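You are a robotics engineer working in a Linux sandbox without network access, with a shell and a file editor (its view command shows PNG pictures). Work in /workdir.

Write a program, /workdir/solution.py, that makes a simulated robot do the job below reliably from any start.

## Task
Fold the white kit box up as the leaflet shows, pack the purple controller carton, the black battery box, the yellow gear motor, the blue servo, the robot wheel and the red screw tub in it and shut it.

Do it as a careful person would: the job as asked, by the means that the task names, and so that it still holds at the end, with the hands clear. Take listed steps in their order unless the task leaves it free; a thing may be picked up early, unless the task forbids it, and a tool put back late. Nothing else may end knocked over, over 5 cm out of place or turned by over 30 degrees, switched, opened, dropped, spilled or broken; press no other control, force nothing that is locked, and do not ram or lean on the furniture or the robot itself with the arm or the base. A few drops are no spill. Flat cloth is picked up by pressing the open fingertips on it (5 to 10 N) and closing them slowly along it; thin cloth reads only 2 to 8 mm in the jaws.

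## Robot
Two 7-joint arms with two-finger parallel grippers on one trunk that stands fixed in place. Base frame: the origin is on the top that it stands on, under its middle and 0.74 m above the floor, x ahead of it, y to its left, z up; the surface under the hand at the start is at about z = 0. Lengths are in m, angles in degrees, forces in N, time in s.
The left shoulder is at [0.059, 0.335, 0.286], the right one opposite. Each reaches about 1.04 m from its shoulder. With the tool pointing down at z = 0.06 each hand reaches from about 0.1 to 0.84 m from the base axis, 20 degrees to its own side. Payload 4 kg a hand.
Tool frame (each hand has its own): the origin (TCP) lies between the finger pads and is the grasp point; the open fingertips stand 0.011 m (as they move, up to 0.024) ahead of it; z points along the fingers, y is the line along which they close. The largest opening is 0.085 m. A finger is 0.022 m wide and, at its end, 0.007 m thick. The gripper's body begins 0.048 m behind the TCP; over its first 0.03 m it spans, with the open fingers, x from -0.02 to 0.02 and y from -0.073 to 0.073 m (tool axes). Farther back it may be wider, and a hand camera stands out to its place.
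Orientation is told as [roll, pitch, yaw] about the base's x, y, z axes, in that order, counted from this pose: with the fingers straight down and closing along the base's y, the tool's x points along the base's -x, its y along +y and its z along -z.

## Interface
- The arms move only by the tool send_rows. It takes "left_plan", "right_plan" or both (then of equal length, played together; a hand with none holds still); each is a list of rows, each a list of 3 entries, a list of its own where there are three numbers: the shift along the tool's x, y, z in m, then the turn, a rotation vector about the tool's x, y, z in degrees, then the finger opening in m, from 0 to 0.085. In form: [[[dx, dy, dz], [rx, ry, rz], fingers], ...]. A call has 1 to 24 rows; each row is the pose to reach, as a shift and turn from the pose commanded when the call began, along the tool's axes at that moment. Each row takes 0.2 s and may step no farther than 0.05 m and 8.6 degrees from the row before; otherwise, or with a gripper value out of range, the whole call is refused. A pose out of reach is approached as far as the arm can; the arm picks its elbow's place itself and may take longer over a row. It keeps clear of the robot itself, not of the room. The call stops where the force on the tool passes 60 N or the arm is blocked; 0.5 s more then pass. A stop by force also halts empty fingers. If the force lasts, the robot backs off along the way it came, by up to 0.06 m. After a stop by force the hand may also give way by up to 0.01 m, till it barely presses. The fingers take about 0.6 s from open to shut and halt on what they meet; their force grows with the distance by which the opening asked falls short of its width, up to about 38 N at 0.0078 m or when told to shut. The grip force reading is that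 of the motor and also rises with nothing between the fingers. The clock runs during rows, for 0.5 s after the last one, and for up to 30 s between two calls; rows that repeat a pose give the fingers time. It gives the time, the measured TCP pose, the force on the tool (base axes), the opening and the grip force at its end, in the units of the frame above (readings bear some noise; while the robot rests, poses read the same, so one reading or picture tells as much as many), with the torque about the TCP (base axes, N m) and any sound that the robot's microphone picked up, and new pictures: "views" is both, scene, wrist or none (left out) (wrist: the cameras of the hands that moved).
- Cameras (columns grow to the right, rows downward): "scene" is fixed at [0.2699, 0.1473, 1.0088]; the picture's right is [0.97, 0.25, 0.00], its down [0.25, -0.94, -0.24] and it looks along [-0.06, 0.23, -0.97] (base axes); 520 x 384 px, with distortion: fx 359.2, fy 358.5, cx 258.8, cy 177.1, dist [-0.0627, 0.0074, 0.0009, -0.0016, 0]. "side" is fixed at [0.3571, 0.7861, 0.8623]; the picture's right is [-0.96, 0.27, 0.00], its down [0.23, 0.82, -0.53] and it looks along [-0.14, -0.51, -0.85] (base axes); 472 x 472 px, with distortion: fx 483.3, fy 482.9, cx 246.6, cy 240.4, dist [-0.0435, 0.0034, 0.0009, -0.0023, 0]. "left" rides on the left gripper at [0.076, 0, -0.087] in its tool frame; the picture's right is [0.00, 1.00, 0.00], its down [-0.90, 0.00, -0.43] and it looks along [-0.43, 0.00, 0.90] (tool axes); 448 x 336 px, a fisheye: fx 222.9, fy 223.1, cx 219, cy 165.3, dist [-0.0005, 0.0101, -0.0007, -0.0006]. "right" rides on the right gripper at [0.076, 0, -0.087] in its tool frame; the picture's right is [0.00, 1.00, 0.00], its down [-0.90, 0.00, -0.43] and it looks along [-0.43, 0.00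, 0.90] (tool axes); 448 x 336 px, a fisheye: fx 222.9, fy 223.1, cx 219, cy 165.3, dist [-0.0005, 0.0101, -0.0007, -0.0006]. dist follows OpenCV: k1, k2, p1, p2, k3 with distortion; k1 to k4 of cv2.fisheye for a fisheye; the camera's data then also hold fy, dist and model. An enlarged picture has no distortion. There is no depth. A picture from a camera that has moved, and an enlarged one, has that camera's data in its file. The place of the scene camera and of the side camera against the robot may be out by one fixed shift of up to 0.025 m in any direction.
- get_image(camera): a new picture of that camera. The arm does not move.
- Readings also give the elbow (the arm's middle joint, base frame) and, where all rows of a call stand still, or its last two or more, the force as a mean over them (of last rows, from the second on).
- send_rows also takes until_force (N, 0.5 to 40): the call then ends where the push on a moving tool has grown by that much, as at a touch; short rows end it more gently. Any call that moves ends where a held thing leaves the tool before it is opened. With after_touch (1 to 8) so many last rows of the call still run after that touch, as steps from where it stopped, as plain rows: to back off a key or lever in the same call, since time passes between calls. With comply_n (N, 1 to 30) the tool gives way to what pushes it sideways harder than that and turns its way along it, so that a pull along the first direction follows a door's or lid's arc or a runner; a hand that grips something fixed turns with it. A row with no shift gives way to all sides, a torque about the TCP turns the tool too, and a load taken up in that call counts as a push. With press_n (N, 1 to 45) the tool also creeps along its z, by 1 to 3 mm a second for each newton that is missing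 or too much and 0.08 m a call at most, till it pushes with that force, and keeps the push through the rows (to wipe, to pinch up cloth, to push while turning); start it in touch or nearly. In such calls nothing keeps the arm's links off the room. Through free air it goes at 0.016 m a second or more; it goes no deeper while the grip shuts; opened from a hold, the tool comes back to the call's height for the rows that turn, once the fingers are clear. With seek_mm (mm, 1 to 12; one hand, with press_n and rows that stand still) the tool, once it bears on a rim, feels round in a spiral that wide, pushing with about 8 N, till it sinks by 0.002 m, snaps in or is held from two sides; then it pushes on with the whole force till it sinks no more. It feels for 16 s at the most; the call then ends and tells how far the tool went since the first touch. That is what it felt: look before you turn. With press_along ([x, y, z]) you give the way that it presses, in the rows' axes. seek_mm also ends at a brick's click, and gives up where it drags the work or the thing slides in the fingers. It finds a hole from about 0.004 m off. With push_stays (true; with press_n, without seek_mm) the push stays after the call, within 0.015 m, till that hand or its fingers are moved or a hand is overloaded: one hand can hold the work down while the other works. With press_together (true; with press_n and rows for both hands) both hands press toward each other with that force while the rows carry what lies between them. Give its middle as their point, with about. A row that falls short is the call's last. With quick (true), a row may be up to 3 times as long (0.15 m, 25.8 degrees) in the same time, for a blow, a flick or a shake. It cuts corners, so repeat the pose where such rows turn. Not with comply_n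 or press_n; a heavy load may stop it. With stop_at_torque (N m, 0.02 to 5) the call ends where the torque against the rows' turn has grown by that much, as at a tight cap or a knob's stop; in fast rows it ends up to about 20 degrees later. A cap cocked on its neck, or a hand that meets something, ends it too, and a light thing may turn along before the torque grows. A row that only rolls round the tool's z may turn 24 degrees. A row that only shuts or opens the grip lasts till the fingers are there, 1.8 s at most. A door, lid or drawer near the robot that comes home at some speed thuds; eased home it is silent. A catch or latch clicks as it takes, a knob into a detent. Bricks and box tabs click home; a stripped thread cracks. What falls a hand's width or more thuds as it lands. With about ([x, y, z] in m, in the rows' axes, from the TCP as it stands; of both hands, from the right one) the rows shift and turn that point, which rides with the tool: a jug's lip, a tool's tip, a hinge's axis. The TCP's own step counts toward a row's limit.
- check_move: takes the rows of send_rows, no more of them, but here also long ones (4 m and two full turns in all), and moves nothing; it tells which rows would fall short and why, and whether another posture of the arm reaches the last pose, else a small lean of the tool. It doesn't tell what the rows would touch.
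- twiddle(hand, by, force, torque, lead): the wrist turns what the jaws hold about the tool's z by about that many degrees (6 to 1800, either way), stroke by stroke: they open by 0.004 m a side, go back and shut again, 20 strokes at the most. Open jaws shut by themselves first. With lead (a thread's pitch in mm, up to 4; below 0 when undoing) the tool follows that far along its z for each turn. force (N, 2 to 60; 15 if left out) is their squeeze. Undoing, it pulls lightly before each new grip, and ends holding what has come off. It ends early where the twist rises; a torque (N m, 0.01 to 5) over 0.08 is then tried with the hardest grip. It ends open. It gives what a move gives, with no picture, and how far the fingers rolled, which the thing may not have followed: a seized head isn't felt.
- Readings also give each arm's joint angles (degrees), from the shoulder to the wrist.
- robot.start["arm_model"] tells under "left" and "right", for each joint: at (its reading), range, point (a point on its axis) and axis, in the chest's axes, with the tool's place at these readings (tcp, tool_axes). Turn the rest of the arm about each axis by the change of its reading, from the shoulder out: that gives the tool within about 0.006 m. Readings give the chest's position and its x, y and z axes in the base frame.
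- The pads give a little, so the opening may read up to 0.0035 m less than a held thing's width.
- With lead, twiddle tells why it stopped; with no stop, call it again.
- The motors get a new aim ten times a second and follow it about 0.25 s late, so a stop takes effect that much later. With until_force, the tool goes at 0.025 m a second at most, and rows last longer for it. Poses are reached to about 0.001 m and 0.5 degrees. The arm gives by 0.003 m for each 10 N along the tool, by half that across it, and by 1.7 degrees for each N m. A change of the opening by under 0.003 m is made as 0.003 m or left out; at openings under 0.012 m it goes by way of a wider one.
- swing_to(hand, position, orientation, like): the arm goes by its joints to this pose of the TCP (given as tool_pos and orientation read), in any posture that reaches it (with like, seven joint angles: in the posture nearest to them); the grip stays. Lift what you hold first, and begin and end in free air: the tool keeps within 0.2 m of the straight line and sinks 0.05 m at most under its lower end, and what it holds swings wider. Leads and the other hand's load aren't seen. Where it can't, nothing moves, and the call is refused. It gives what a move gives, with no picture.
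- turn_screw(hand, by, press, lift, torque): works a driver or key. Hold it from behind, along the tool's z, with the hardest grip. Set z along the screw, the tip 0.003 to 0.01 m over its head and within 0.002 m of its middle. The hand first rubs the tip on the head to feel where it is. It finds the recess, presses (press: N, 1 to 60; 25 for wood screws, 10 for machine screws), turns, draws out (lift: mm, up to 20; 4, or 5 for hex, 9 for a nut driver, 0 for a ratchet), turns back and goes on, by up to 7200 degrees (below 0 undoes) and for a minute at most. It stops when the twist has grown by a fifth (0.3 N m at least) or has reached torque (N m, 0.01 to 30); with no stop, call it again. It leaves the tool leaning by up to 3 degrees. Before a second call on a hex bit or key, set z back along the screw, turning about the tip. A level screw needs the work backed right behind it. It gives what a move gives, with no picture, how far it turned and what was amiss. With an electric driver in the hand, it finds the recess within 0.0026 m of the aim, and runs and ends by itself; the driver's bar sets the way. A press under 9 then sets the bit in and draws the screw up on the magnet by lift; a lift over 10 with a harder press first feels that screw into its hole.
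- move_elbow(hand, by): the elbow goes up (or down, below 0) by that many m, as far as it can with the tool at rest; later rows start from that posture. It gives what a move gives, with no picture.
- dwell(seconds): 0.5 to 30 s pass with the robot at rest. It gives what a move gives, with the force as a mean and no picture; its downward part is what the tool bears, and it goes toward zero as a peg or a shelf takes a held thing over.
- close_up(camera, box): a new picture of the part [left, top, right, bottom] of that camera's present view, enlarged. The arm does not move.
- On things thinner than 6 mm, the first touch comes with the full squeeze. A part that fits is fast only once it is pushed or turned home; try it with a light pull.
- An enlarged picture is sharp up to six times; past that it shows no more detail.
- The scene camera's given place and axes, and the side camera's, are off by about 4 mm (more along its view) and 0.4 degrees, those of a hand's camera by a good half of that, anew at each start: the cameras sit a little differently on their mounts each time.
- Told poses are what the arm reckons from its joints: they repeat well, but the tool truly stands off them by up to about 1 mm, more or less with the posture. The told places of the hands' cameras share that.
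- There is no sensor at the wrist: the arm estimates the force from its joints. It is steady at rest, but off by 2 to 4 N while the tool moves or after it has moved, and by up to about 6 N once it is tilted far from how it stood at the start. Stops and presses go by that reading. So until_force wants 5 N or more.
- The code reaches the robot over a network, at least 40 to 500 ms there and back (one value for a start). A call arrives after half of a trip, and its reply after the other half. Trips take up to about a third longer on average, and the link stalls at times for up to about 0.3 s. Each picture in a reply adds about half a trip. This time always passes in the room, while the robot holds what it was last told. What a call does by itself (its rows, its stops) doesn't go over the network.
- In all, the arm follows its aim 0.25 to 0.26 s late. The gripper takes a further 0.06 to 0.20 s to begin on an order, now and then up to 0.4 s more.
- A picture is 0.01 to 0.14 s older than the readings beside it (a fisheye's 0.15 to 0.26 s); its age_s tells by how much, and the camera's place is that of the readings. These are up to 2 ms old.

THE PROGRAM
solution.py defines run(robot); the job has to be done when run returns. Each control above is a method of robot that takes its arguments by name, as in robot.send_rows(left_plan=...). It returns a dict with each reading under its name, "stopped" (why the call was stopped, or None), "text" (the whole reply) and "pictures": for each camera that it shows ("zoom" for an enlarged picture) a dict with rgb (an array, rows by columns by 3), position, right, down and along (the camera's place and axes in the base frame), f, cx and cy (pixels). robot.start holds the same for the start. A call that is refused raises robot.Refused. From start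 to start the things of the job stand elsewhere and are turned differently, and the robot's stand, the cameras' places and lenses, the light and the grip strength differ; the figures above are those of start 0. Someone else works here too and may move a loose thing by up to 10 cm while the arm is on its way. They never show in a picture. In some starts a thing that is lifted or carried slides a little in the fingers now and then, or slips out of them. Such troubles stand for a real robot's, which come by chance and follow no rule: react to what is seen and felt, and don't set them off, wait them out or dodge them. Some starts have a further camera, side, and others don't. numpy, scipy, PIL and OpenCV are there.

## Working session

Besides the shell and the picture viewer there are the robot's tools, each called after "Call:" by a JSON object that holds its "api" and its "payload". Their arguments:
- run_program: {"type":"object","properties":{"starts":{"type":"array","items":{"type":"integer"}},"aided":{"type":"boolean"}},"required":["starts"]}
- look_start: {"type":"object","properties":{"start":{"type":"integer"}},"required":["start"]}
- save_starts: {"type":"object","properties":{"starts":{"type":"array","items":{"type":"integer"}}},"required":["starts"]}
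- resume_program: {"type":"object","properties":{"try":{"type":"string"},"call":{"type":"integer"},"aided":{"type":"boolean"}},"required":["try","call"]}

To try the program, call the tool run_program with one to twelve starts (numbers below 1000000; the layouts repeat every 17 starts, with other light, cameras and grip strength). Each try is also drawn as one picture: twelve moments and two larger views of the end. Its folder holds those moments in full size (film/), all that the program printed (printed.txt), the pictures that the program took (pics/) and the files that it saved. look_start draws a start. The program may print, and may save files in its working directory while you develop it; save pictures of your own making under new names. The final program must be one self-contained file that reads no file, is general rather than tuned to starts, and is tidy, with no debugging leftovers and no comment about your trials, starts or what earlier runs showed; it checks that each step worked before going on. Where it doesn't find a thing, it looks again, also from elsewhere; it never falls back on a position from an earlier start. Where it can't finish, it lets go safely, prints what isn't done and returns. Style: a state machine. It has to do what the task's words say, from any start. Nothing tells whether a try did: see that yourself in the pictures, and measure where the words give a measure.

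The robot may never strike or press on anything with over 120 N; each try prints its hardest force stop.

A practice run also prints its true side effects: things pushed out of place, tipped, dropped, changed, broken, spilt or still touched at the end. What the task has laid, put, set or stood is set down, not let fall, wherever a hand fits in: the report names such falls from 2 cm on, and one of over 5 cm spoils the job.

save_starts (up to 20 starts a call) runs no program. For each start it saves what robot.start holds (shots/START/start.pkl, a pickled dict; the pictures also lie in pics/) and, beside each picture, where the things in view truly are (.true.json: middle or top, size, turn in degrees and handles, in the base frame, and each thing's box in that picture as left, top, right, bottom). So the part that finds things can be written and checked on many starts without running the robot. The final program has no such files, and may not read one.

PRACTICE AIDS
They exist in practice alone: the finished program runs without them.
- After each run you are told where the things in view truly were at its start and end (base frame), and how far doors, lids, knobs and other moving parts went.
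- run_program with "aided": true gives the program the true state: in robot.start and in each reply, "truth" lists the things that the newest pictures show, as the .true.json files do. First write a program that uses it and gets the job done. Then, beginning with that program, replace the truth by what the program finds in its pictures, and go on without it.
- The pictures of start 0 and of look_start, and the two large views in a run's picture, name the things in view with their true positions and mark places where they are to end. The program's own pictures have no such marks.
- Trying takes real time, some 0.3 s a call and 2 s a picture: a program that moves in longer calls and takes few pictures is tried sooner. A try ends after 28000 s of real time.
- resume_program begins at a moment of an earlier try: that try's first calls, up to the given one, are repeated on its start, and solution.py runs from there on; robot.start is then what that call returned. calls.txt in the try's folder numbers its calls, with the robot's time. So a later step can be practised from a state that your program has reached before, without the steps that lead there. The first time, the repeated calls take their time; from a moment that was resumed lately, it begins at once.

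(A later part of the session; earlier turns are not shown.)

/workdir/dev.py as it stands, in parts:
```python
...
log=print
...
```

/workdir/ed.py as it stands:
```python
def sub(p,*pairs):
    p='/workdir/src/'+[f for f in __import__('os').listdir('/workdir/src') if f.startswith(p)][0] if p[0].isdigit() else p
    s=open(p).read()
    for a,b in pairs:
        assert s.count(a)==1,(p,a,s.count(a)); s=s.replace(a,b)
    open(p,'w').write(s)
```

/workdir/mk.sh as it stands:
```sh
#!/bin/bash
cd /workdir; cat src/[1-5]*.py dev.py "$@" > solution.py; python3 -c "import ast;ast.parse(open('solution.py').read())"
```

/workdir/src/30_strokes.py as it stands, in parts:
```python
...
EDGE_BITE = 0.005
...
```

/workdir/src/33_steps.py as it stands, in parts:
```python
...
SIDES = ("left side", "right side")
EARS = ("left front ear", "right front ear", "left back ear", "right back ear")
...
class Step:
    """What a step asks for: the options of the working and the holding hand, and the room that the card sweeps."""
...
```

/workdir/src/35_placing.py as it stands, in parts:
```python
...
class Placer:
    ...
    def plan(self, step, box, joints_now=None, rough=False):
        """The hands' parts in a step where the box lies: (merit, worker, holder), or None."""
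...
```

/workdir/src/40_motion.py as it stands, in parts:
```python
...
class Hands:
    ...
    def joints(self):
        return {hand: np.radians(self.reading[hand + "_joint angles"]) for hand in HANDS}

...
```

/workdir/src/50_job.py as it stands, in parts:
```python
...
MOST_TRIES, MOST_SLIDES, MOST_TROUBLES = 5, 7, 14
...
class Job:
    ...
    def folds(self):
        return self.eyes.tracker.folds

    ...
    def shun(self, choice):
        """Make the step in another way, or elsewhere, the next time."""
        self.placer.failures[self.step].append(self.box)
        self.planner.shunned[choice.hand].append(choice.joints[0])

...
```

```bash
cd /workdir && grep -n "Step(" src/*.py sim.py && PYTHONPATH=. python3 - <<'E'
from ed import sub
sub('30',
 ('EDGE_BITE = 0.005\n','EDGE_BITES = (0.005, 0.0065, 0.008)\n'),
 ('def peel_way(length, pivot):\n    """Bear on a flat panel\'s edge, take it up along its arc and let it spring back."""\n    clear, radius = pivot + length + 0.009, length - EDGE_BITE',
  'def peel_way(length, pivot, misses):\n    """Bear on a flat panel\'s edge, the harder the more often it got away, take it up and let it spring back."""\n    clear, radius = pivot + length + 0.009, length - np.interp(misses, range(len(EDGE_BITES)), EDGE_BITES)'),
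 ('def flatten_strokes(name, folds):','def flatten_strokes(name, folds, misses):'),
 ('peel_way(panel.length, 0)','peel_way(panel.length, 0, misses)'),
 ('def curl_strokes(folds):','def curl_strokes(folds, misses):'),
 ('wall.length + 0.0028)','wall.length + 0.0028, misses)'))
sub('33',
 ('def __init__(self, name, folds):','def __init__(self, name, folds, misses=0):'),
 ('curl_strokes(folds), holds','curl_strokes(folds, misses), holds'),
 ('flatten_strokes(name, folds)','flatten_strokes(name, folds, misses)'),
 ('''    """Whether the creases show that a step has worked."""
''','''    """Whether the creases show that a step has worked. A side that leans out would lift its ears over the wall."""
'''),
 ('''    return folds[step] > {"front wall": 30, "back wall": 12, "tuck flap": 48}.get(step, 62 if step in EARS else 79)
''','''    return folds[step] > LEAST_ANGLES[step]
'''),
 ('''LOCKED = dict''','''LEAST_ANGLES = {**dict.fromkeys(SIDES, 82), **dict.fromkeys(EARS, 62), "front wall": 30, "back wall": 12,
                "left wing": 79, "right wing": 79, "tuck flap": 48}
LOCKED = dict'''))
sub('50',
 ('MOST_TRIES, MOST_SLIDES, MOST_TROUBLES = 5, 7, 14','MOST_TRIES, MOST_SLIDES, MOST_TROUBLES = 7, 7, 14'),
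 ('''        plans = {name: self.placer.plan(Step(name, self.folds), self.box, self.hands.joints()) for name in due}
''','''        steps = [Step(name, self.folds, self.tries[name]) for name in due]
        plans = {step.name: self.placer.plan(step, self.box, self.hands.joints()) for step in steps}
'''))
E
grep -n "made(" src/*.py; sed -n 1,198p src/35_placing.py
```

```text
src/35_placing.py:103:            self.ahead[name] = Step(name, folds)
src/50_job.py:146:        plans = {name: self.placer.plan(Step(name, self.folds), self.box, self.hands.joints()) for name in due}
src/33_steps.py:46:def made(step, folds):
src/50_job.py:274:        good = np.array([made(name, {**self.folds, **outcome}) for outcome in possible])
src/50_job.py:291:        worked = good[eyes.votes.argmax()] if name in ("inner wall", "lid") else made(name, self.folds)


# ---------------------------------------------------------------- where the box should lie

GOOD_MERIT, CARD_MARGIN, MOST_NUDGE = 0.008, 0.007, 0.028
PIXEL, CELL, YAW_STEP = 0.0025, 5, 5.0
SWING_ARM, LONG_CARRY = 0.2, 0.48
LONGEST_DRAG, DRAG_SLIP = 0.1, 1.5


def slide_frames(start, goal, step=0.02):
    """The box's frames on a straight way from start to goal."""
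    swing = wrap(goal.yaw - start.yaw)
    count = int(max(np.linalg.norm(goal.origin - start.origin), 0.3 * np.radians(abs(swing))) / step) + 2
    return [Frame.on_table(*(start.origin + share * (goal.origin - start.origin))[:2], start.yaw + share * swing)
            for share in np.linspace(0, 1, count)]


def frames_along(corners, step):
    return corners[:1] + [frame for a, b in zip(corners, corners[1:]) for frame in slide_frames(a, b, step)[1:]]


class Lattice:
    """Places and turns of the box all over the table, and the shortest free slide to each of them."""

    def __init__(self, box, room, table, rim, may_turn, nudge):
        self.base, self.border = Frame(box.origin, table.frame.axes), int(0.36 / PIXEL)
        self.yaws = box.yaw - self.base.yaw + (np.arange(-200, 201, YAW_STEP) if may_turn else np.zeros(1))
        ends = np.array([[-1], [1]]) * (table.half[:2] - 0.06) - table.frame.local(box.origin)[:2]
        first, last = (np.array([np.minimum(ends[0], 0), np.maximum(ends[1], 0)]) / (CELL * PIXEL)).astype(int)
        self.span, home = CELL * (last - first) + 1, (len(self.yaws) // 2, *-first)
        ticks = [np.arange(CELL * a - self.border, CELL * b + self.border + 1) * PIXEL for a, b in zip(first, last)]
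        ground = self.base(np.stack(np.meshgrid(*ticks, [0.006], indexing="ij"), -1))
        self.low, self.footing = clearance(room, ground - Z * 0.1) + nudge, -table.distance(ground[:, :, 0])
        self.high = np.minimum(self.low, clearance(STAND, ground))
        self.room = self.room_for(np.r_[rim, RIMS["floor"] + 0.01 * Z], FLOOR_CORNERS)
        passable = self.room >= CARD_MARGIN
        near_home = tuple(slice(max(i - 2, 0), i + 3) for i in home)
        passable[near_home] |= self.room[near_home] >= self.room[home]
        regions = ndimage.label(passable, np.ones((3, 3, 3)))[0]
        self.nodes = np.argwhere(regions == regions[home])
        self.marks = (self.nodes - home) * (SWING_ARM * np.radians(YAW_STEP), CELL * PIXEL, CELL * PIXEL)
        pairs = spatial.cKDTree(self.nodes).query_pairs(1.8, output_type="ndarray").T
        tight = 1 + 150 * np.maximum(0.02 - self.at_nodes(self.room), 0)
        lengths = np.linalg.norm(self.marks[pairs[0]] - self.marks[pairs[1]], axis=1) * tight[pairs].mean(0)
        graph = sparse.coo_matrix((lengths, pairs), (len(self.nodes),) * 2)
        start = np.abs(self.marks).sum(1).argmin()
        self.way, self.before = sparse.csgraph.dijkstra(graph, False, start, True)

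    def at_nodes(self, volume):
        return volume[tuple(self.nodes.T)]

    def least_under(self, field, points):
        least = np.ones((len(self.yaws), *(self.span // CELL + 1)))
        points = points[np.unique((points[:, :2] / 0.008).round(), axis=0, return_index=True)[1]]
        for layer, yaw in zip(least, self.yaws):
            for i, j, _ in (points @ turn(Z, yaw).T / PIXEL).round().astype(int) + self.border:
                np.minimum(layer, field[i:i + self.span[0]:CELL, j:j + self.span[1]:CELL], out=layer)
        return least

    def room_for(self, points, backed):
        """The room round card points, flat ones passing under the robot's feet, and the table left round others."""
        raised = points[:, 2] > 0.006
        fields = ((self.low, points[~raised]), (self.high, points[raised]), (self.footing, backed))
        return np.minimum.reduce([self.least_under(field, part) for field, part in fields])

    def frame(self, node):
        return self.base.moved(*self.marks[node, 1:], self.yaws[self.nodes[node, 0]])

    def around(self, frame, radius):
        swing = SWING_ARM * np.radians(wrap(self.yaws[self.nodes[:, 0]] + self.base.yaw - frame.yaw))
        offsets = np.c_[swing, self.marks[:, 1:] - self.base.local(frame.origin)[:2]]
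        return np.flatnonzero(np.linalg.norm(offsets, axis=1) < radius)

    def path(self, node):
        """The corners of the slide to a node."""
        chain = [node]
        while self.before[chain[-1]] >= 0:
            chain.append(self.before[chain[-1]])
        chain, corners = chain[::-1], [0]
        room = self.at_nodes(self.room)[chain]
        while corners[-1] < len(chain) - 1:
            a = corners[-1]
            for b in range(len(chain) - 1, a, -1):
                line = np.linspace(self.nodes[chain[a]], self.nodes[chain[b]], 2 * (b - a) + 1)
                passed = ndimage.map_coordinates(self.room, line.T, order=1, mode="nearest").min()
                as_roomy = passed > min(room[a:b + 1].min(), 0.02) - 0.002
                if b == a + 1 or (as_roomy and abs(line[-1, 0] - line[0, 0]) < 20):
                    corners.append(b)
                    break
        return [self.frame(chain[i]) for i in corners]


class Placer:
    """Judges where on the table the box gives the arms room for what comes next."""

    def __init__(self, planner):
        self.planner, self.ahead, folds = planner, {}, {}
        self.table = self.tray = self.goal = None
        self.pickups = dict.fromkeys(KINDS, list(itertools.product(HANDS, GRIP_LEANS)))
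        self.failures, self.nudge = collections.defaultdict(list), 0.0
        for name in itertools.chain(*STAGES):
            self.ahead[name] = Step(name, folds)
            folds.update(outcomes(name)[-1])

    def ease(self):
        """With no other way left, the card may nudge the loose things beside it by a little."""
        self.nudge = min(self.nudge + 0.007, MOST_NUDGE)

    def plan(self, step, box, joints_now=None, rough=False):
        """The hands' parts in a step where the box lies: (merit, worker, holder), or None."""
        sweep = box(step.sweep)
        room = min(clearance(self.planner.room, sweep - Z * self.nudge) + self.nudge,
                   clearance(STAND, sweep[sweep[:, 2] > 0.006]))
        failures = sum(apart(box, other, FLOOR_CORNERS) < 0.02 for other in self.failures[step.name])
        if room < 0.005 or failures > 1 or self.table.distance(box(step.backing)).max() > 0:
            return None
        work, hold = step.rough if rough else (step.work, step.hold)
        if hold:
            plan = self.planner.together(work, hold.over(self.table, box), box, joints_now, 2 if rough else 8)
        else:
            plans = ((merit(choice.room, choice.price), choice, None)
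                     for hand in HANDS for choice in self.planner.survey(hand, work, box, joints_now)
                     if (hand, choice.stroke.note["lean"]) in self.pickups[step.name])
            plan = max(plans, key=lambda plan: plan[0], default=None)
        return plan and (min(plan[0], room + 0.002), *plan[1:])

    def prospect(self, box, stages, rough):
        """About how many of the coming steps can be made where the box lies, the roomy ones counting more."""
        total = 0.0
        for stage in stages:
            plans = [self.plan(self.ahead[name], box, rough=rough) for name in stage]
            merits = np.array([plan[0] for plan in plans if plan and plan[0] > 0])
            total += np.minimum(0.2 + 70 * merits, 0.8 + 12 * merits).sum() * (0.3 if stage[0] in KINDS else 1)
            rough = True
            if len(merits) < len(stage):
                break
        return total

    def goals(self, lattice, stages, toil):
        """Nodes of the lattice at which the job can go on, the best first; the search widens till one is good."""
        fits = [lattice.room_for(self.ahead[name].sweep, self.ahead[name].backing) for name in stages[0]]
        fits = np.clip([lattice.at_nodes(np.minimum(fit, lattice.room)) - 0.004 for fit in fits], 0, 0.012).sum(0)
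        rated = {}

        def rate(nodes, count, reach=1.0):
            nodes = np.array([node for node in nodes if fits[node] > 0 and node not in rated], int)
            chance = fits[nodes] * np.exp(-toil[nodes] / reach)
            for node in nodes[np.argsort(self.planner.random.exponential(size=len(nodes)) / chance)[:count]]:
                rated[node] = self.prospect(lattice.frame(node), stages, True)
            return sorted((node for node in rated if rated[node] > 0), key=lambda node: toil[node] - rated[node])

        if self.goal:
            rate(lattice.around(self.goal, 0.02), 8)
        for count, reach in ((70, 0.3), (140, 0.6), (400, 3.0), (1200, 9.0)):
            best = rate(range(len(fits)), count, reach)
            for rank in (2, 1, 0, 0)[max(3 - len(best), 0):] if best else ():
                best = rate(lattice.around(lattice.frame(best[rank]), 0.035), 8)
            if best and rated[best[0]] > 0.8 - count / 1000:
                break
        return best

    def first_leg(self, frames, grips, joints_now):
        """The part of a slide that one grip can take, if other grips can take the rest: (frames, choice), or None."""
        for count in dict.fromkeys(max(2, round(share * len(frames))) for share in (1, 0.8, 0.6, 0.4, 0.2)):
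            part = frames[:count]
            choice = self.planner.alone(grips.carried(part[:-1:2] + part[-1:]), Frame(), joints_now)
            if choice:
                goes_on = count == len(frames) or self.first_leg(frames[count - 1:], grips, None)
                return (part, choice) if goes_on else None
        return None

    def first_drag(self, frames, joints_now):
        """The part of a straight slide that one pressing fingertip can take: (frames, choice), or None."""
        for share in (1, 0.7, 0.4):
            part = frames[:max(2, round(share * min(len(frames), LONGEST_DRAG / 0.01 + 1)))]
            overshot = Frame(part[0].origin + DRAG_SLIP * (part[-1].origin - part[0].origin), part[0].axes)
            choice = self.planner.alone(holds(FLOOR_SPOTS, []).carried([part[0], overshot]), Frame(), joints_now)
            if choice:
                return part, choice
        return None

    def move(self, box, folds, stages, joints_now=None):
        """The best slide for the coming steps, as far as one hold can take it: (frames, choice), or None."""
        grips, failed = wall_grips(folds), []
        rim = rim_points(Frame(), {name: angle for name, angle in folds.items() if abs(angle) > 8})
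        lattice = Lattice(box, self.planner.room, self.table, rim, grips is not None, self.nudge)
        carry = np.linalg.norm(lattice.marks[:, 1:] - lattice.base.local(self.tray.origin)[:2], axis=1)
        toil = (2 if grips else 5) * lattice.way + 15 * np.maximum(carry - LONG_CARRY, 0)
        for node in self.goals(lattice, stages, toil):
            if len(failed) < 12 and lattice.way[node] > 0 and not any(node in near for near in failed):
                corners, self.goal = lattice.path(node), lattice.frame(node)
                leg = (self.first_leg(frames_along(corners, 0.02), grips, joints_now) if grips
                       else self.first_drag(frames_along(corners[:2], 0.01), joints_now))
                if leg:
                    return leg
                failed.append(lattice.around(self.goal, 0.03))
        return None
```

```bash
cd /workdir && cat > e32.py <<'E'
def dev_hook(j):
    k=int(abs(j.hands.reading['left_tool_pos'][0])*1e4)
    if k%2: j.eyes.fixed=['scene']; log('NO SIDE')
    if k//2%3==0:
        side=SIDES[k//6%2]; f=j.check; log('REDO',side)
        def check():
            name=j.unchecked; r=f()
            if name==side and name not in j.todo and not hasattr(j.robot.r,'redone_') and not REDONE:
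                REDONE.append(1); j.todo.insert(0,name); j.failed=name; j.shun(j.plan[1]); log('  forced redo',name)
            return r
        j.check=check
REDONE=[]
E
sed -i "s/ and not hasattr(j.robot.r,'redone_')//" e32.py; ./mk.sh e32.py; awk 'length>120' src/*.py
```

```text
(no output)
```

Call:
{"api": "run_program", "payload": {"starts": [194,1003,1006,1008,1010,1011,1012,1013,1014,1015,1016,1019], "aided": true}}

```text
start 194: the program ran to its end; ended at 905 s after 471 calls; force stops 0; side effects: none; picture: runs/079_start194/film.png
truly, at the start (base frame, m): white kit box middle [0.288, 0.365, 0.001], turned 143.0 degrees; purple controller carton middle [0.616, 0.633, 0.013], turned -127.0 degrees; white kit box inside top [0.288, 0.365, 0.002], turned 143.0 degrees; black battery box middle [0.562, 0.563, 0.013], turned -130.0 degrees; yellow gear motor middle [0.555, 0.679, 0.014], turned -126.0 degrees; blue servo middle [0.503, 0.608, 0.012], turned -129.0 degrees; robot wheel middle [0.495, 0.726, 0.013], turned -125.0 degrees; red screw tub middle [0.441, 0.656, 0.014], turned -128.0 degrees; white kit box inner wall middle [0.384, 0.492, 0.001], turned to -0.0 degrees (shut 90.0, open 0.0); white kit box wall top middle [0.367, 0.469, 0.001], turned to -0.0 degrees (shut 90.0, open 0.0); box leaflet middle [0.524, 0.168, 0.133], turned -137.0 degrees; white kit box front wall middle [0.35, 0.446, 0.001], turned to -0.0 degrees (shut 90.0, open 0.0); white kit box left front ear middle [0.451, 0.369, 0.001], turned to -0.0 degrees (shut 90.0, open 0.0); white kit box left lid wing middle [0.26, 0.133, 0.001], turned to 0.0 degrees (shut 90.0, open 0.0); white kit box left back ear middle [0.329, 0.208, 0.001],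 turned to 0.0 degrees (shut 90.0, open 0.0); white kit box right front ear middle [0.248, 0.523, 0.001], turned to -0.0 degrees (shut 90.0, open 0.0)
truly, at the end (base frame, m): white kit box middle [0.311, 0.308, 0.001], turned 31.0 degrees; purple controller carton middle [0.365, 0.311, 0.011], turned -60.0 degrees; white kit box inside top [0.31, 0.309, 0.002], turned 31.0 degrees; black battery box middle [0.256, 0.309, 0.011], turned -60.0 degrees; yellow gear motor middle [0.328, 0.281, 0.012], turned -62.0 degrees; blue servo middle [0.338, 0.359, 0.01], turned 120.0 degrees; robot wheel middle [0.286, 0.261, 0.011], turned 86.0 degrees; red screw tub middle [0.283, 0.339, 0.012], turned -117.0 degrees; white kit box wall top middle [0.348, 0.245, 0.054], turned to 92.2 degrees (shut 90.0, open 0.0); white kit box lid flap middle [0.344, 0.25, 0.033], turned to 89.0 degrees (shut 90.0, open 0.0); white kit box front wall middle [0.349, 0.243, 0.028], turned to 89.5 degrees (shut 90.0, open 0.0); white kit box inner wall middle [0.346, 0.248, 0.028], turned to 87.1 degrees (shut 90.0, open 0.0); box leaflet middle [0.524, 0.168, 0.133], turned -137.0 degrees; white kit box left front ear middle [0.285, 0.209, 0.028], turned to 89.6 degrees (shut 90.0, open 0.0); white kit box right front ear middle [0.409, 0.282, 0.027], turned to 89.6 degrees (shut 90.0, open 0.0); white kit box lid middle [0.308, 0.312, 0.055], turned to 90.9 degrees (shut 90.0, open 0.0)
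truly, parts that move: white kit box inner wall turns from 90 (shut) to 0 (open) degrees: -0 at the start, -0.1 to 120.8 on the way, 87.1 at the end; white kit box wall top turns from 90 (shut) to 0 (open) degrees: -0 at the start, -0.1 to 93.7 on the way, 92.2 at the end; white kit box front wall turns from 90 (shut) to 0 (open) degrees: -0 at the start, -0 to 90.5 on the way, 89.5 at the end; white kit box left front ear turns from 90 (shut) to 0 (open) degrees: -0 at the start, -74.1 to 172 on the way, 89.6 at the end; white kit box left lid wing turns from 90 (shut) to 0 (open) degrees: 0 at the start, 0 to 172 on the way, 91.6 at the end; white kit box left back ear turns from 90 (shut) to 0 (open) degrees: 0 at the start, -79.3 to 172 on the way, 98.9 at the end; white kit box right front ear turns from 90 (shut) to 0 (open) degrees: -0 at the start, -75.9 to 172 on the way, 89.6 at the end; white kit box back wall turns from 90 (shut) to 0 (open) degrees: -0 at the start, -0.2 to 90.6 on the way, 90.4 at the end

start 1003: the program ran to its end; ended at 1186 s after 546 calls; force stops 0; side effects: none; picture: runs/079_start1003/film.png
truly, at the start (base frame, m): white kit box middle [0.23, 0.247, 0.001], turned 134.0 degrees; purple controller carton middle [0.495, 0.463, 0.013], turned -139.0 degrees; white kit box inside top [0.229, 0.246, 0.002], turned 134.0 degrees; black battery box middle [0.428, 0.405, 0.013], turned -142.0 degrees; yellow gear motor middle [0.446, 0.52, 0.014], turned -138.0 degrees; blue servo middle [0.38, 0.462, 0.012], turned -141.0 degrees; robot wheel middle [0.397, 0.578, 0.013], turned -137.0 degrees; red screw tub middle [0.33, 0.521, 0.014], turned -140.0 degrees; box leaflet middle [0.326, -0.022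, 0.133], turned -143.0 degrees; white kit box left side middle [0.319, 0.155, 0.001], turned to 0.0 degrees (shut 90.0, open 0.0); white kit box left back ear middle [0.246, 0.086, 0.001], turned to 0.0 degrees (shut 90.0, open 0.0); goods tray middle [0.413, 0.492, 0.005], turned -140.0 degrees; white kit box left front ear middle [0.392, 0.226, 0.001], turned to -0.0 degrees (shut 90.0, open 0.0); white kit box left lid wing middle [0.167, 0.022, 0.001], turned to 0.0 degrees (shut 90.0, open 0.0); white kit box back wall middle [0.157, 0.177, 0.001], turned to -0.0 degrees (shut 90.0, open 0.0); white kit box front wall middle [0.303, 0.317, 0.001], turned to -0.0 degrees (shut 90.0, open 0.0)
truly, at the end (base frame, m): white kit box middle [0.184, 0.168, 0.001], turned -20.0 degrees; purple controller carton middle [0.223, 0.127, 0.011], turned 70.0 degrees; white kit box inside top [0.184, 0.169, 0.002], turned -20.0 degrees; black battery box middle [0.148, 0.209, 0.011], turned 70.0 degrees; yellow gear motor middle [0.183, 0.152, 0.012], turned 70.0 degrees; blue servo middle [0.242, 0.182, 0.01], turned 71.0 degrees; robot wheel middle [0.132, 0.155, 0.011], turned 172.0 degrees; red screw tub middle [0.197, 0.203, 0.012], turned -1.0 degrees; white kit box wall top middle [0.16, 0.1, 0.054], turned to 87.7 degrees (shut 90.0, open 0.0); white kit box front wall middle [0.159, 0.098, 0.028], turned to 89.5 degrees (shut 90.0, open 0.0); white kit box lid flap middle [0.162, 0.105, 0.031], turned to 88.4 degrees (shut 90.0, open 0.0); white kit box inner wall middle [0.161, 0.103, 0.028], turned to 91.5 degrees (shut 90.0, open 0.0); white kit box left front ear middle [0.092, 0.124, 0.028], turned to 89.6 degrees (shut 90.0, open 0.0); white kit box right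 front ear middle [0.228, 0.076, 0.027], turned to 89.6 degrees (shut 90.0, open 0.0); white kit box lid middle [0.186, 0.173, 0.054], turned to 91.6 degrees (shut 90.0, open 0.0); box leaflet middle [0.326, -0.022, 0.133], turned -143.0 degrees
truly, parts that move: white kit box left side turns from 90 (shut) to 0 (open) degrees: 0 at the start, 0 to 164.2 on the way, 89.2 at the end; white kit box left back ear turns from 90 (shut) to 0 (open) degrees: 0 at the start, -78.8 to 172 on the way, 89.6 at the end; white kit box left front ear turns from 90 (shut) to 0 (open) degrees: -0 at the start, -73.3 to 172 on the way, 89.6 at the end; white kit box left lid wing turns from 90 (shut) to 0 (open) degrees: 0 at the start, 0 to 172 on the way, 92.3 at the end; white kit box back wall turns from 90 (shut) to 0 (open) degrees: -0 at the start, -0.4 to 90.5 on the way, 89.7 at the end; white kit box front wall turns from 90 (shut) to 0 (open) degrees: -0 at the start, -0 to 90.1 on the way, 89.5 at the end; white kit box inner wall turns from 90 (shut) to 0 (open) degrees: -0 at the start, -0 to 116.5 on the way, 91.5 at the end; white kit box right front ear turns from 90 (shut) to 0 (open) degrees: -0 at the start, -74.2 to 172 on the way, 89.6 at the end

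start 1006: the program ran to its end; ended at 999 s after 451 calls; force stops 0; side effects: none; picture: runs/079_start1006/film.png
truly, at the start (base frame, m): white kit box middle [0.293, 0.362, 0.001], turned 130.0 degrees; purple controller carton middle [0.611, 0.609, 0.013], turned -147.0 degrees; white kit box inside top [0.292, 0.362, 0.002], turned 130.0 degrees; black battery box middle [0.536, 0.562, 0.013], turned -150.0 degrees; yellow gear motor middle [0.571, 0.673, 0.014], turned -146.0 degrees; blue servo middle [0.497, 0.625, 0.012], turned -149.0 degrees; robot wheel middle [0.531, 0.738, 0.013], turned -145.0 degrees; red screw tub middle [0.456, 0.691, 0.014], turned -148.0 degrees; box leaflet middle [0.509, 0.189, 0.133], turned -128.0 degrees; white kit box inner wall middle [0.414, 0.464, 0.001], turned to -0.0 degrees (shut 90.0, open 0.0); white kit box wall top middle [0.392, 0.446, 0.001], turned to -0.0 degrees (shut 90.0, open 0.0); white kit box front wall middle [0.37, 0.427, 0.001], turned to -0.0 degrees (shut 90.0, open 0.0); white kit box right front ear middle [0.289, 0.525, 0.001], turned to -0.0 degrees (shut 90.0, open 0.0); white kit box left back ear middle [0.297, 0.2, 0.001], turned to 0.0 degrees (shut 90.0, open 0.0); white kit box left lid wing middle [0.214, 0.142, 0.001], turned to 0.0 degrees (shut 90.0, open 0.0); white kit box left front ear middle [0.452, 0.33, 0.001], turned to -0.0 degrees (shut 90.0, open 0.0)
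truly, at the end (base frame, m): white kit box middle [0.3, 0.312, 0.001], turned 32.0 degrees; purple controller carton middle [0.354, 0.315, 0.011], turned 122.0 degrees; black battery box middle [0.242, 0.31, 0.011], turned 125.0 degrees; yellow gear motor middle [0.316, 0.286, 0.012], turned -58.0 degrees; blue servo middle [0.325, 0.365, 0.01], turned 122.0 degrees; robot wheel middle [0.275, 0.265, 0.011], turned 67.0 degrees; red screw tub middle [0.272, 0.341, 0.012], turned 129.0 degrees; white kit box wall top middle [0.338, 0.251, 0.054], turned to 94.9 degrees (shut 90.0, open 0.0); white kit box lid flap middle [0.334, 0.256, 0.036], turned to 89.5 degrees (shut 90.0, open 0.0); white kit box front wall middle [0.339, 0.249, 0.028], turned to 89.5 degrees (shut 90.0, open 0.0); white kit box inner wall middle [0.336, 0.253, 0.028], turned to 84.3 degrees (shut 90.0, open 0.0); box leaflet middle [0.509, 0.189, 0.133], turned -128.0 degrees; white kit box left front ear middle [0.276, 0.213, 0.027], turned to 89.6 degrees (shut 90.0, open 0.0); white kit box right front ear middle [0.398, 0.288, 0.027], turned to 89.6 degrees (shut 90.0, open 0.0); white kit box lid middle [0.297, 0.317, 0.056], turned to 90.2 degrees (shut 90.0, open 0.0); white kit box left lid wing middle [0.217, 0.263, 0.036], turned to 92.6 degrees (shut 90.0, open 0.0)
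truly, parts that move: white kit box inner wall turns from 90 (shut) to 0 (open) degrees: -0 at the start, -0 to 105.2 on the way, 84.3 at the end; white kit box wall top turns from 90 (shut) to 0 (open) degrees: -0 at the start, -0 to 95.2 on the way, 94.9 at the end; white kit box front wall turns from 90 (shut) to 0 (open) degrees: -0 at the start, -0 to 90.5 on the way, 89.5 at the end; white kit box right front ear turns from 90 (shut) to 0 (open) degrees: -0 at the start, -77.2 to 172 on the way, 89.6 at the end; white kit box left back ear turns from 90 (shut) to 0 (open) degrees: 0 at the start, -65.6 to 172 on the way, 91.7 at the end; white kit box left lid wing turns from 90 (shut) to 0 (open) degrees: 0 at the start, 0 to 172 on the way, 92.6 at the end; white kit box left front ear turns from 90 (shut) to 0 (open) degrees: -0 at the start, -65.7 to 172 on the way, 89.6 at the end; white kit box back wall turns from 90 (shut) to 0 (open) degrees: -0 at the start, -0.5 to 90.5 on the way, 90.4 at the end

start 1008: the program ran to its end; ended at 918 s after 411 calls; force stops 0; side effects: none; picture: runs/079_start1008/film.png
truly, at the start (base frame, m): white kit box middle [0.138, 0.11, 0.001], turned 126.0 degrees; purple controller carton middle [0.389, 0.397, 0.013], turned -139.0 degrees; white kit box inside top [0.137, 0.109, 0.002], turned 126.0 degrees; black battery box middle [0.322, 0.341, 0.013], turned -142.0 degrees; yellow gear motor middle [0.34, 0.455, 0.014], turned -138.0 degrees; blue servo middle [0.274, 0.397, 0.012], turned -141.0 degrees; robot wheel middle [0.291, 0.514, 0.013], turned -137.0 degrees; red screw tub middle [0.224, 0.457, 0.014], turned -140.0 degrees; box leaflet middle [0.319, -0.067, 0.133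], turned -143.0 degrees; white kit box left front ear middle [0.295, 0.067, 0.001], turned to -0.0 degrees (shut 90.0, open 0.0); goods tray middle [0.307, 0.427, 0.005], turned -140.0 degrees; white kit box left side middle [0.213, 0.007, 0.001], turned to 0.0 degrees (shut 90.0, open 0.0); white kit box inner wall middle [0.266, 0.203, 0.001], turned to -0.0 degrees (shut 90.0, open 0.0); white kit box wall top middle [0.243, 0.186, 0.001], turned to -0.0 degrees (shut 90.0, open 0.0); white kit box front wall middle [0.22, 0.169, 0.001], turned to -0.0 degrees (shut 90.0, open 0.0); yellow polishing cloth middle [0.554, 0.238, 0.018], its own corners [[0.592, 0.172, 0.001], [0.662, 0.221, 0.007], [0.478, 0.282, 0.001], [0.459, 0.156, 0.001]], 29% lying open
truly, at the end (base frame, m): white kit box middle [0.155, 0.128, 0.001], turned 95.0 degrees; purple controller carton middle [0.389, 0.397, 0.013], turned -139.0 degrees; white kit box inside top [0.154, 0.128, 0.002], turned 95.0 degrees; black battery box middle [0.322, 0.341, 0.013], turned -142.0 degrees; yellow gear motor middle [0.34, 0.455, 0.014], turned -138.0 degrees; blue servo middle [0.274, 0.397, 0.012], turned -141.0 degrees; robot wheel middle [0.291, 0.514, 0.013], turned -137.0 degrees; red screw tub middle [0.224, 0.457, 0.014], turned -140.0 degrees; white kit box right side middle [0.147, 0.229, 0.028], turned to 90.1 degrees (shut 90.0, open 0.0); white kit box right front ear middle [0.218, 0.206, 0.027], turned to 97.7 degrees (shut 90.0, open 0.0); white kit box right back ear middle [0.079, 0.195, 0.027], turned to 92.9 degrees (shut 90.0, open 0.0); white kit box inner wall middle [0.27, 0.137, 0.069], turned to 10.3 degrees (shut 90.0, open 0.0); white kit box left back ear middle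 [0.094, 0.05, 0.028], turned to 99.5 degrees (shut 90.0, open 0.0); white kit box wall top middle [0.268, 0.137, 0.041], turned to 32.6 degrees (shut 90.0, open 0.0); white kit box front wall middle [0.249, 0.136, 0.02], turned to 44.6 degrees (shut 90.0, open 0.0); white kit box back wall middle [0.054, 0.12, 0.001], turned to -0.1 degrees (shut 90.0, open 0.0)
truly, parts that move: white kit box left front ear turns from 90 (shut) to 0 (open) degrees: -0 at the start, -76.1 to 172 on the way, 93.7 at the end; white kit box left side turns from 90 (shut) to 0 (open) degrees: 0 at the start, 0 to 165.2 on the way, 88.5 at the end; white kit box inner wall turns from 90 (shut) to 0 (open) degrees: -0 at the start, -0.1 to 23.6 on the way, 10.3 at the end; white kit box wall top turns from 90 (shut) to 0 (open) degrees: -0 at the start, -0 to 60.8 on the way, 32.6 at the end; white kit box front wall turns from 90 (shut) to 0 (open) degrees: -0 at the start, -0 to 90.5 on the way, 44.6 at the end; white kit box left back ear turns from 90 (shut) to 0 (open) degrees: 0 at the start, -82 to 172 on the way, 99.5 at the end; white kit box back wall turns from 90 (shut) to 0 (open) degrees: -0 at the start, -0.6 to 0.3 on the way, -0.1 at the end; white kit box lid turns from 90 (shut) to 0 (open) degrees: 0 at the start, -0.3 to 0.1 on the way, -0.1 at the end

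start 1010: the program ran to its end; ended at 969 s after 457 calls; force stops 0; side effects: none; picture: runs/079_start1010/film.png
truly, at the start (base frame, m): white kit box middle [0.288, 0.366, 0.001], turned 143.0 degrees; purple controller carton middle [0.615, 0.633, 0.013], turned -127.0 degrees; white kit box inside top [0.288, 0.365, 0.002], turned 143.0 degrees; black battery box middle [0.562, 0.563, 0.013], turned -130.0 degrees; yellow gear motor middle [0.555, 0.679, 0.014], turned -126.0 degrees; blue servo middle [0.503, 0.609, 0.012], turned -129.0 degrees; robot wheel middle [0.495, 0.726, 0.013], turned -125.0 degrees; red screw tub middle [0.441, 0.656, 0.014], turned -128.0 degrees; box leaflet middle [0.524, 0.168, 0.133], turned -137.0 degrees; white kit box left lid wing middle [0.26, 0.133, 0.001], turned to 0.0 degrees (shut 90.0, open 0.0); white kit box left back ear middle [0.329, 0.209, 0.001], turned to 0.0 degrees (shut 90.0, open 0.0); white kit box right front ear middle [0.248, 0.523, 0.001], turned to -0.0 degrees (shut 90.0, open 0.0); white kit box left side middle [0.39, 0.288, 0.001], turned to 0.0 degrees (shut 90.0, open 0.0); white kit box lid middle [0.168, 0.207, 0.001], turned to 0.0 degrees (shut 90.0, open 0.0); white kit box lid flap middle [0.112, 0.133, 0.001], turned to 0.0 degrees (shut 90.0, open 0.0); white kit box back wall middle [0.227, 0.285, 0.001], turned to -0.0 degrees (shut 90.0, open 0.0)
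truly, at the end (base frame, m): white kit box middle [0.301, 0.324, 0.001], turned -6.0 degrees; purple controller carton middle [0.346, 0.293, 0.011], turned 85.0 degrees; white kit box inside top [0.301, 0.325, 0.002], turned -6.0 degrees; black battery box middle [0.256, 0.358, 0.011], turned 85.0 degrees; yellow gear motor middle [0.306, 0.297, 0.012], turned -93.0 degrees; blue servo middle [0.358, 0.354, 0.01], turned -98.0 degrees; robot wheel middle [0.253, 0.302, 0.011], turned -38.0 degrees; red screw tub middle [0.31, 0.365, 0.012], turned 26.0 degrees; white kit box wall top middle [0.294, 0.252, 0.054], turned to 94.7 degrees (shut 90.0, open 0.0); white kit box lid flap middle [0.295, 0.258, 0.033], turned to 88.3 degrees (shut 90.0, open 0.0); white kit box front wall middle [0.294, 0.25, 0.028], turned to 89.5 degrees (shut 90.0, open 0.0); white kit box inner wall middle [0.294, 0.255, 0.028], turned to 84.5 degrees (shut 90.0, open 0.0); white kit box left front ear middle [0.222, 0.259, 0.027], turned to 89.6 degrees (shut 90.0, open 0.0); white kit box right front ear middle [0.365, 0.245, 0.027], turned to 89.6 degrees (shut 90.0, open 0.0); white kit box lid middle [0.302, 0.33, 0.055], turned to 91.5 degrees (shut 90.0, open 0.0); white kit box left lid wing middle [0.205, 0.336, 0.034], turned to 92.1 degrees (shut 90.0, open 0.0)
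truly, parts that move: white kit box left lid wing turns from 90 (shut) to 0 (open) degrees: 0 at the start, 0 to 172 on the way, 92.1 at the end; white kit box left back ear turns from 90 (shut) to 0 (open) degrees: 0 at the start, -79.4 to 172 on the way, 89.8 at the end; white kit box right front ear turns from 90 (shut) to 0 (open) degrees: -0 at the start, -76.4 to 172 on the way, 89.6 at the end; white kit box left side turns from 90 (shut) to 0 (open) degrees: 0 at the start, 0 to 163.8 on the way, 89.7 at the end; white kit box lid turns from 90 (shut) to 0 (open) degrees: 0 at the start, -0.4 to 91.5 on the way, 91.5 at the end; white kit box lid flap turns from 90 (shut) to 0 (open) degrees: 0 at the start, 0 to 121.7 on the way, 88.3 at the end; white kit box back wall turns from 90 (shut) to 0 (open) degrees: -0 at the start, -0.4 to 90.5 on the way, 90 at the end; white kit box right back ear turns from 90 (shut) to 0 (open) degrees: 0 at the start, -82 to 172 on the way, 90 at the end

start 1011: the program ran to its end; ended at 1092 s after 599 calls; force stops 0; side effects: none; picture: runs/079_start1011/film.png
truly, at the start (base frame, m): white kit box middle [0.221, 0.224, 0.001], turned 140.0 degrees; purple controller carton middle [0.465, 0.456, 0.013], turned -147.0 degrees; white kit box inside top [0.22, 0.223, 0.002], turned 140.0 degrees; black battery box middle [0.39, 0.41, 0.013], turned -150.0 degrees; yellow gear motor middle [0.425, 0.521, 0.014], turned -146.0 degrees; blue servo middle [0.352, 0.473, 0.012], turned -149.0 degrees; robot wheel middle [0.386, 0.585, 0.013], turned -145.0 degrees; red screw tub middle [0.311, 0.539, 0.014], turned -148.0 degrees; box leaflet middle [0.375, -0.018, 0.133], turned -135.0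 degrees; goods tray middle [0.388, 0.498, 0.005], turned -148.0 degrees; white kit box left back ear middle [0.253, 0.065, 0.001], turned to 0.0 degrees (shut 90.0, open 0.0); white kit box left side middle [0.318, 0.141, 0.001], turned to 0.0 degrees (shut 90.0, open 0.0); white kit box left lid wing middle [0.18, -0.007, 0.001], turned to 0.0 degrees (shut 90.0, open 0.0); white kit box left front ear middle [0.384, 0.219, 0.001], turned to -0.0 degrees (shut 90.0, open 0.0); white kit box inner wall middle [0.323, 0.344, 0.001], turned to -0.0 degrees (shut 90.0, open 0.0); white kit box back wall middle [0.155, 0.146, 0.001], turned to -0.0 degrees (shut 90.0, open 0.0)
truly, at the end (base frame, m): white kit box middle [0.061, 0.156, 0.001], turned 84.0 degrees; white kit box wall top middle [0.133, 0.148, 0.054], turned to 94.6 degrees (shut 90.0, open 0.0); white kit box front wall middle [0.136, 0.148, 0.028], turned to 89.5 degrees (shut 90.0, open 0.0); white kit box lid flap middle [0.127, 0.149, 0.031], turned to 87.8 degrees (shut 90.0, open 0.0); white kit box inner wall middle [0.131, 0.148, 0.028], turned to 84.6 degrees (shut 90.0, open 0.0); white kit box lid middle [0.056, 0.156, 0.054], turned to 92.1 degrees (shut 90.0, open 0.0); white kit box left side middle [0.051, 0.055, 0.028], turned to 89.9 degrees (shut 90.0, open 0.0); white kit box right side middle [0.072, 0.256, 0.028], turned to 89.7 degrees (shut 90.0, open 0.0); white kit box back wall middle [-0.014, 0.164, 0.028], turned to 88.0 degrees (shut 90.0, open 0.0); box leaflet middle [0.375, -0.018, 0.133], turned -135.0 degrees; goods tray middle [0.388, 0.497, 0.005], turned -148.0 degrees
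truly, parts that move: white kit box left back ear turns from 90 (shut) to 0 (open) degrees: 0 at the start, -79.3 to 172 on the way, 90 at the end; white kit box left side turns from 90 (shut) to 0 (open) degrees: 0 at the start, 0 to 164.3 on the way, 89.9 at the end; white kit box left lid wing turns from 90 (shut) to 0 (open) degrees: 0 at the start, 0 to 172 on the way, 91.8 at the end; white kit box left front ear turns from 90 (shut) to 0 (open) degrees: -0 at the start, -73.6 to 172 on the way, 89.6 at the end; white kit box inner wall turns from 90 (shut) to 0 (open) degrees: -0 at the start, -0 to 97.8 on the way, 84.6 at the end; white kit box back wall turns from 90 (shut) to 0 (open) degrees: -0 at the start, -0.4 to 90.5 on the way, 88 at the end; white kit box wall top turns from 90 (shut) to 0 (open) degrees: -0 at the start, -0 to 94.7 on the way, 94.6 at the end; white kit box right front ear turns from 90 (shut) to 0 (open) degrees: -0 at the start, -75.8 to 172 on the way, 89.6 at the end

start 1012: the program ran to its end; ended at 1226 s after 661 calls; force stops 0; side effects: none; picture: runs/079_start1012/film.png
truly, at the start (base frame, m): white kit box middle [0.204, 0.225, 0.001], turned 144.0 degrees; purple controller carton middle [0.475, 0.446, 0.013], turned -140.0 degrees; white kit box inside top [0.203, 0.224, 0.002], turned 144.0 degrees; black battery box middle [0.407, 0.39, 0.013], turned -143.0 degrees; yellow gear motor middle [0.427, 0.504, 0.014], turned -139.0 degrees; blue servo middle [0.36, 0.447, 0.012], turned -142.0 degrees; robot wheel middle [0.379, 0.563, 0.013], turned -138.0 degrees; red screw tub middle [0.31, 0.507, 0.014], turned -141.0 degrees; box leaflet middle [0.382, 0.031, 0.133], turned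 -125.0 degrees; goods tray middle [0.393, 0.477, 0.005], turned -141.0 degrees; white kit box left back ear middle [0.247, 0.069, 0.001], turned to 0.0 degrees (shut 90.0, open 0.0); white kit box left side middle [0.307, 0.149, 0.001], turned to 0.0 degrees (shut 90.0, open 0.0); white kit box left front ear middle [0.367, 0.231, 0.001], turned to -0.0 degrees (shut 90.0, open 0.0); white kit box left lid wing middle [0.179, -0.008, 0.001], turned to 0.0 degrees (shut 90.0, open 0.0); white kit box back wall middle [0.144, 0.144, 0.001], turned to -0.0 degrees (shut 90.0, open 0.0); white kit box inner wall middle [0.298, 0.353, 0.001], turned to -0.0 degrees (shut 90.0, open 0.0)
truly, at the end (base frame, m): white kit box middle [-0.027, 0.165, 0.001], turned 100.0 degrees; white kit box wall top middle [0.045, 0.178, 0.054], turned to 90.8 degrees (shut 90.0, open 0.0); white kit box lid flap middle [0.039, 0.177, 0.033], turned to 88.3 degrees (shut 90.0, open 0.0); white kit box front wall middle [0.047, 0.178, 0.028], turned to 89.5 degrees (shut 90.0, open 0.0); white kit box inner wall middle [0.042, 0.177, 0.028], turned to 88.4 degrees (shut 90.0, open 0.0); white kit box lid middle [-0.032, 0.164, 0.055], turned to 91.5 degrees (shut 90.0, open 0.0); white kit box right lid wing middle [-0.045, 0.26, 0.034], turned to 91.4 degrees (shut 90.0, open 0.0); white kit box back wall middle [-0.101, 0.152, 0.028], turned to 87.9 degrees (shut 90.0, open 0.0); white kit box left side middle [-0.009, 0.065, 0.028], turned to 89.8 degrees (shut 90.0, open 0.0); white kit box right side middle [-0.044, 0.265, 0.028], turned to 89.4 degrees (shut 90.0, open 0.0); box leaflet middle [0.387, 0.027, 0.133], turned -126.0 degrees; goods tray middle [0.393, 0.477, 0.005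], turned -141.0 degrees
truly, parts that move: white kit box left back ear turns from 90 (shut) to 0 (open) degrees: 0 at the start, -82 to 172 on the way, 89.7 at the end; white kit box left side turns from 90 (shut) to 0 (open) degrees: 0 at the start, 0 to 164.8 on the way, 89.8 at the end; white kit box left front ear turns from 90 (shut) to 0 (open) degrees: -0 at the start, -75.2 to 172 on the way, 89.6 at the end; white kit box left lid wing turns from 90 (shut) to 0 (open) degrees: 0 at the start, 0 to 172 on the way, 91.5 at the end; white kit box back wall turns from 90 (shut) to 0 (open) degrees: -0 at the start, -0.5 to 90.5 on the way, 87.9 at the end; white kit box inner wall turns from 90 (shut) to 0 (open) degrees: -0 at the start, -0 to 126.9 on the way, 88.4 at the end; white kit box lid turns from 90 (shut) to 0 (open) degrees: 0 at the start, -0.2 to 91.5 on the way, 91.5 at the end; white kit box front wall turns from 90 (shut) to 0 (open) degrees: -0 at the start, -0 to 90.5 on the way, 89.5 at the end

start 1013: the program ran to its end; ended at 899 s after 447 calls; force stops 0; side effects: none; picture: runs/079_start1013/film.png
truly, at the start (base frame, m): white kit box middle [0.14, 0.177, 0.001], turned -12.0 degrees; purple controller carton middle [0.115, -0.169, 0.013], turned 89.0 degrees; white kit box inside top [0.141, 0.178, 0.002], turned -12.0 degrees; black battery box middle [0.118, -0.081, 0.013], turned 86.0 degrees; yellow gear motor middle [0.191, -0.172, 0.014], turned 90.0 degrees; blue servo middle [0.192, -0.084, 0.012], turned 87.0 degrees; robot wheel middle [0.267, -0.175, 0.013], turned 91.0 degrees; red screw tub middle [0.27, -0.087, 0.014], turned 88.0 degrees; white kit box right side middle [0.265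, 0.15, 0.001], turned to 0.0 degrees (shut 90.0, open 0.0); white kit box right front ear middle [0.244, 0.051, 0.001], turned to -0.0 degrees (shut 90.0, open 0.0); white kit box right back ear middle [0.286, 0.249, 0.001], turned to 0.0 degrees (shut 90.0, open 0.0); goods tray middle [0.193, -0.128, 0.005], turned 88.0 degrees; white kit box right lid wing middle [0.298, 0.35, 0.001], turned to 0.0 degrees (shut 90.0, open 0.0)
truly, at the end (base frame, m): white kit box wall top middle [0.19, 0.094, 0.054], turned to 86.5 degrees (shut 90.0, open 0.0); white kit box front wall middle [0.189, 0.092, 0.028], turned to 89.5 degrees (shut 90.0, open 0.0); white kit box inner wall middle [0.192, 0.097, 0.028], turned to 92.7 degrees (shut 90.0, open 0.0); white kit box lid flap middle [0.193, 0.099, 0.029], turned to 88.3 degrees (shut 90.0, open 0.0); white kit box lid middle [0.226, 0.163, 0.053], turned to 91.8 degrees (shut 90.0, open 0.0); white kit box left lid wing middle [0.138, 0.204, 0.032], turned to 91.7 degrees (shut 90.0, open 0.0); white kit box right lid wing middle [0.31, 0.116, 0.032], turned to 92.1 degrees (shut 90.0, open 0.0); white kit box left side middle [0.134, 0.205, 0.028], turned to 89.3 degrees (shut 90.0, open 0.0); white kit box back wall middle [0.258, 0.226, 0.028], turned to 89.2 degrees (shut 90.0, open 0.0); white kit box right side middle [0.314, 0.112, 0.028], turned to 89.3 degrees (shut 90.0, open 0.0); goods tray middle [0.193, -0.128, 0.005], turned 88.0 degrees; yellow polishing cloth middle [-0.123, -0.16, 0.018], its own corners [[-0.197, -0.14, 0.001], [-0.212, -0.224, 0.007], [-0.039, -0.137, 0.001], [-0.114, -0.034, 0.001]], 29% lying open; box leaflet middle [-0.17, 0.296, 0.133], turned 101.0 degrees
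truly, parts that move: white kit box right side turns from 90 (shut) to 0 (open) degrees: 0 at the start, 0 to 164.6 on the way, 89.3 at the end; white kit box right front ear turns from 90 (shut) to 0 (open) degrees: -0 at the start, -74 to 172 on the way, 89.6 at the end; white kit box right back ear turns from 90 (shut) to 0 (open) degrees: 0 at the start, -80.5 to 172 on the way, 90 at the end; white kit box right lid wing turns from 90 (shut) to 0 (open) degrees: 0 at the start, 0 to 172 on the way, 92.1 at the end; white kit box front wall turns from 90 (shut) to 0 (open) degrees: -0 at the start, -7.9 to 90.5 on the way, 89.5 at the end; white kit box wall top turns from 90 (shut) to 0 (open) degrees: -0 at the start, -0 to 88 on the way, 86.5 at the end; white kit box inner wall turns from 90 (shut) to 0 (open) degrees: -0 at the start, -0 to 125.4 on the way, 92.7 at the end; white kit box back wall turns from 90 (shut) to 0 (open) degrees: -0 at the start, -0.3 to 90.5 on the way, 89.2 at the end

start 1014: the program ran to its end; ended at 1021 s after 475 calls; force stops 0; side effects: none; picture: runs/079_start1014/film.png
truly, at the start (base frame, m): white kit box middle [0.219, 0.214, 0.001], turned 124.0 degrees; purple controller carton middle [0.482, 0.481, 0.013], turned -143.0 degrees; white kit box inside top [0.218, 0.213, 0.002], turned 124.0 degrees; black battery box middle [0.411, 0.43, 0.013], turned -146.0 degrees; yellow gear motor middle [0.438, 0.543, 0.014], turned -142.0 degrees; blue servo middle [0.367, 0.49, 0.012], turned -145.0 degrees; robot wheel middle [0.393, 0.605, 0.013], turned -141.0 degrees; red screw tub middle [0.322, 0.553, 0.014], turned -144.0 degrees; box leaflet middle [0.381, -0.032, 0.133], turned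 -130.0 degrees; white kit box left side middle [0.291, 0.108, 0.001], turned to 0.0 degrees (shut 90.0, open 0.0); white kit box left front ear middle [0.374, 0.166, 0.001], turned to -0.0 degrees (shut 90.0, open 0.0); white kit box left back ear middle [0.208, 0.052, 0.001], turned to 0.0 degrees (shut 90.0, open 0.0); white kit box inner wall middle [0.349, 0.303, 0.001], turned to -0.0 degrees (shut 90.0, open 0.0); white kit box wall top middle [0.326, 0.287, 0.001], turned to -0.0 degrees (shut 90.0, open 0.0); goods tray middle [0.402, 0.517, 0.005], turned -144.0 degrees; white kit box front wall middle [0.302, 0.271, 0.001], turned to -0.0 degrees (shut 90.0, open 0.0)
truly, at the end (base frame, m): white kit box middle [0.222, 0.143, 0.001], turned -42.0 degrees; purple controller carton middle [0.245, 0.093, 0.011], turned -131.0 degrees; white kit box inside top [0.222, 0.144, 0.002], turned -42.0 degrees; black battery box middle [0.208, 0.199, 0.011], turned -132.0 degrees; yellow gear motor middle [0.218, 0.13, 0.012], turned 52.0 degrees; blue servo middle [0.285, 0.133, 0.01], turned -136.0 degrees; robot wheel middle [0.171, 0.151, 0.011], turned 148.0 degrees; red screw tub middle [0.25, 0.171, 0.012], turned -56.0 degrees; white kit box wall top middle [0.173, 0.089, 0.054], turned to 89.4 degrees (shut 90.0, open 0.0); white kit box lid flap middle [0.177, 0.094, 0.036], turned to 89.4 degrees (shut 90.0, open 0.0); white kit box front wall middle [0.172, 0.088, 0.028], turned to 89.5 degrees (shut 90.0, open 0.0); white kit box inner wall middle [0.175, 0.092, 0.028], turned to 89.8 degrees (shut 90.0, open 0.0); white kit box right front ear middle [0.227, 0.042, 0.027], turned to 89.6 degrees (shut 90.0, open 0.0); white kit box left front ear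 middle [0.12, 0.138, 0.028], turned to 89.6 degrees (shut 90.0, open 0.0); white kit box lid middle [0.225, 0.148, 0.056], turned to 90.2 degrees (shut 90.0, open 0.0); white kit box right lid wing middle [0.294, 0.08, 0.036], turned to 92.3 degrees (shut 90.0, open 0.0)
truly, parts that move: white kit box left side turns from 90 (shut) to 0 (open) degrees: 0 at the start, 0 to 164.5 on the way, 89.2 at the end; white kit box left front ear turns from 90 (shut) to 0 (open) degrees: -0 at the start, -74.3 to 172 on the way, 89.6 at the end; white kit box left back ear turns from 90 (shut) to 0 (open) degrees: 0 at the start, -80.7 to 172 on the way, 92.6 at the end; white kit box inner wall turns from 90 (shut) to 0 (open) degrees: -0 at the start, -0 to 125.8 on the way, 89.8 at the end; white kit box wall top turns from 90 (shut) to 0 (open) degrees: -0 at the start, -0.1 to 91.1 on the way, 89.4 at the end; white kit box front wall turns from 90 (shut) to 0 (open) degrees: -0 at the start, -0 to 90.5 on the way, 89.5 at the end; white kit box back wall turns from 90 (shut) to 0 (open) degrees: -0 at the start, -0.5 to 90.5 on the way, 89.3 at the end; white kit box right side turns from 90 (shut) to 0 (open) degrees: 0 at the start, 0 to 165.2 on the way, 89.7 at the end

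start 1015: the program ran to its end; ended at 1490 s after 647 calls; force stops 0; side effects: none; picture: runs/079_start1015/film.png
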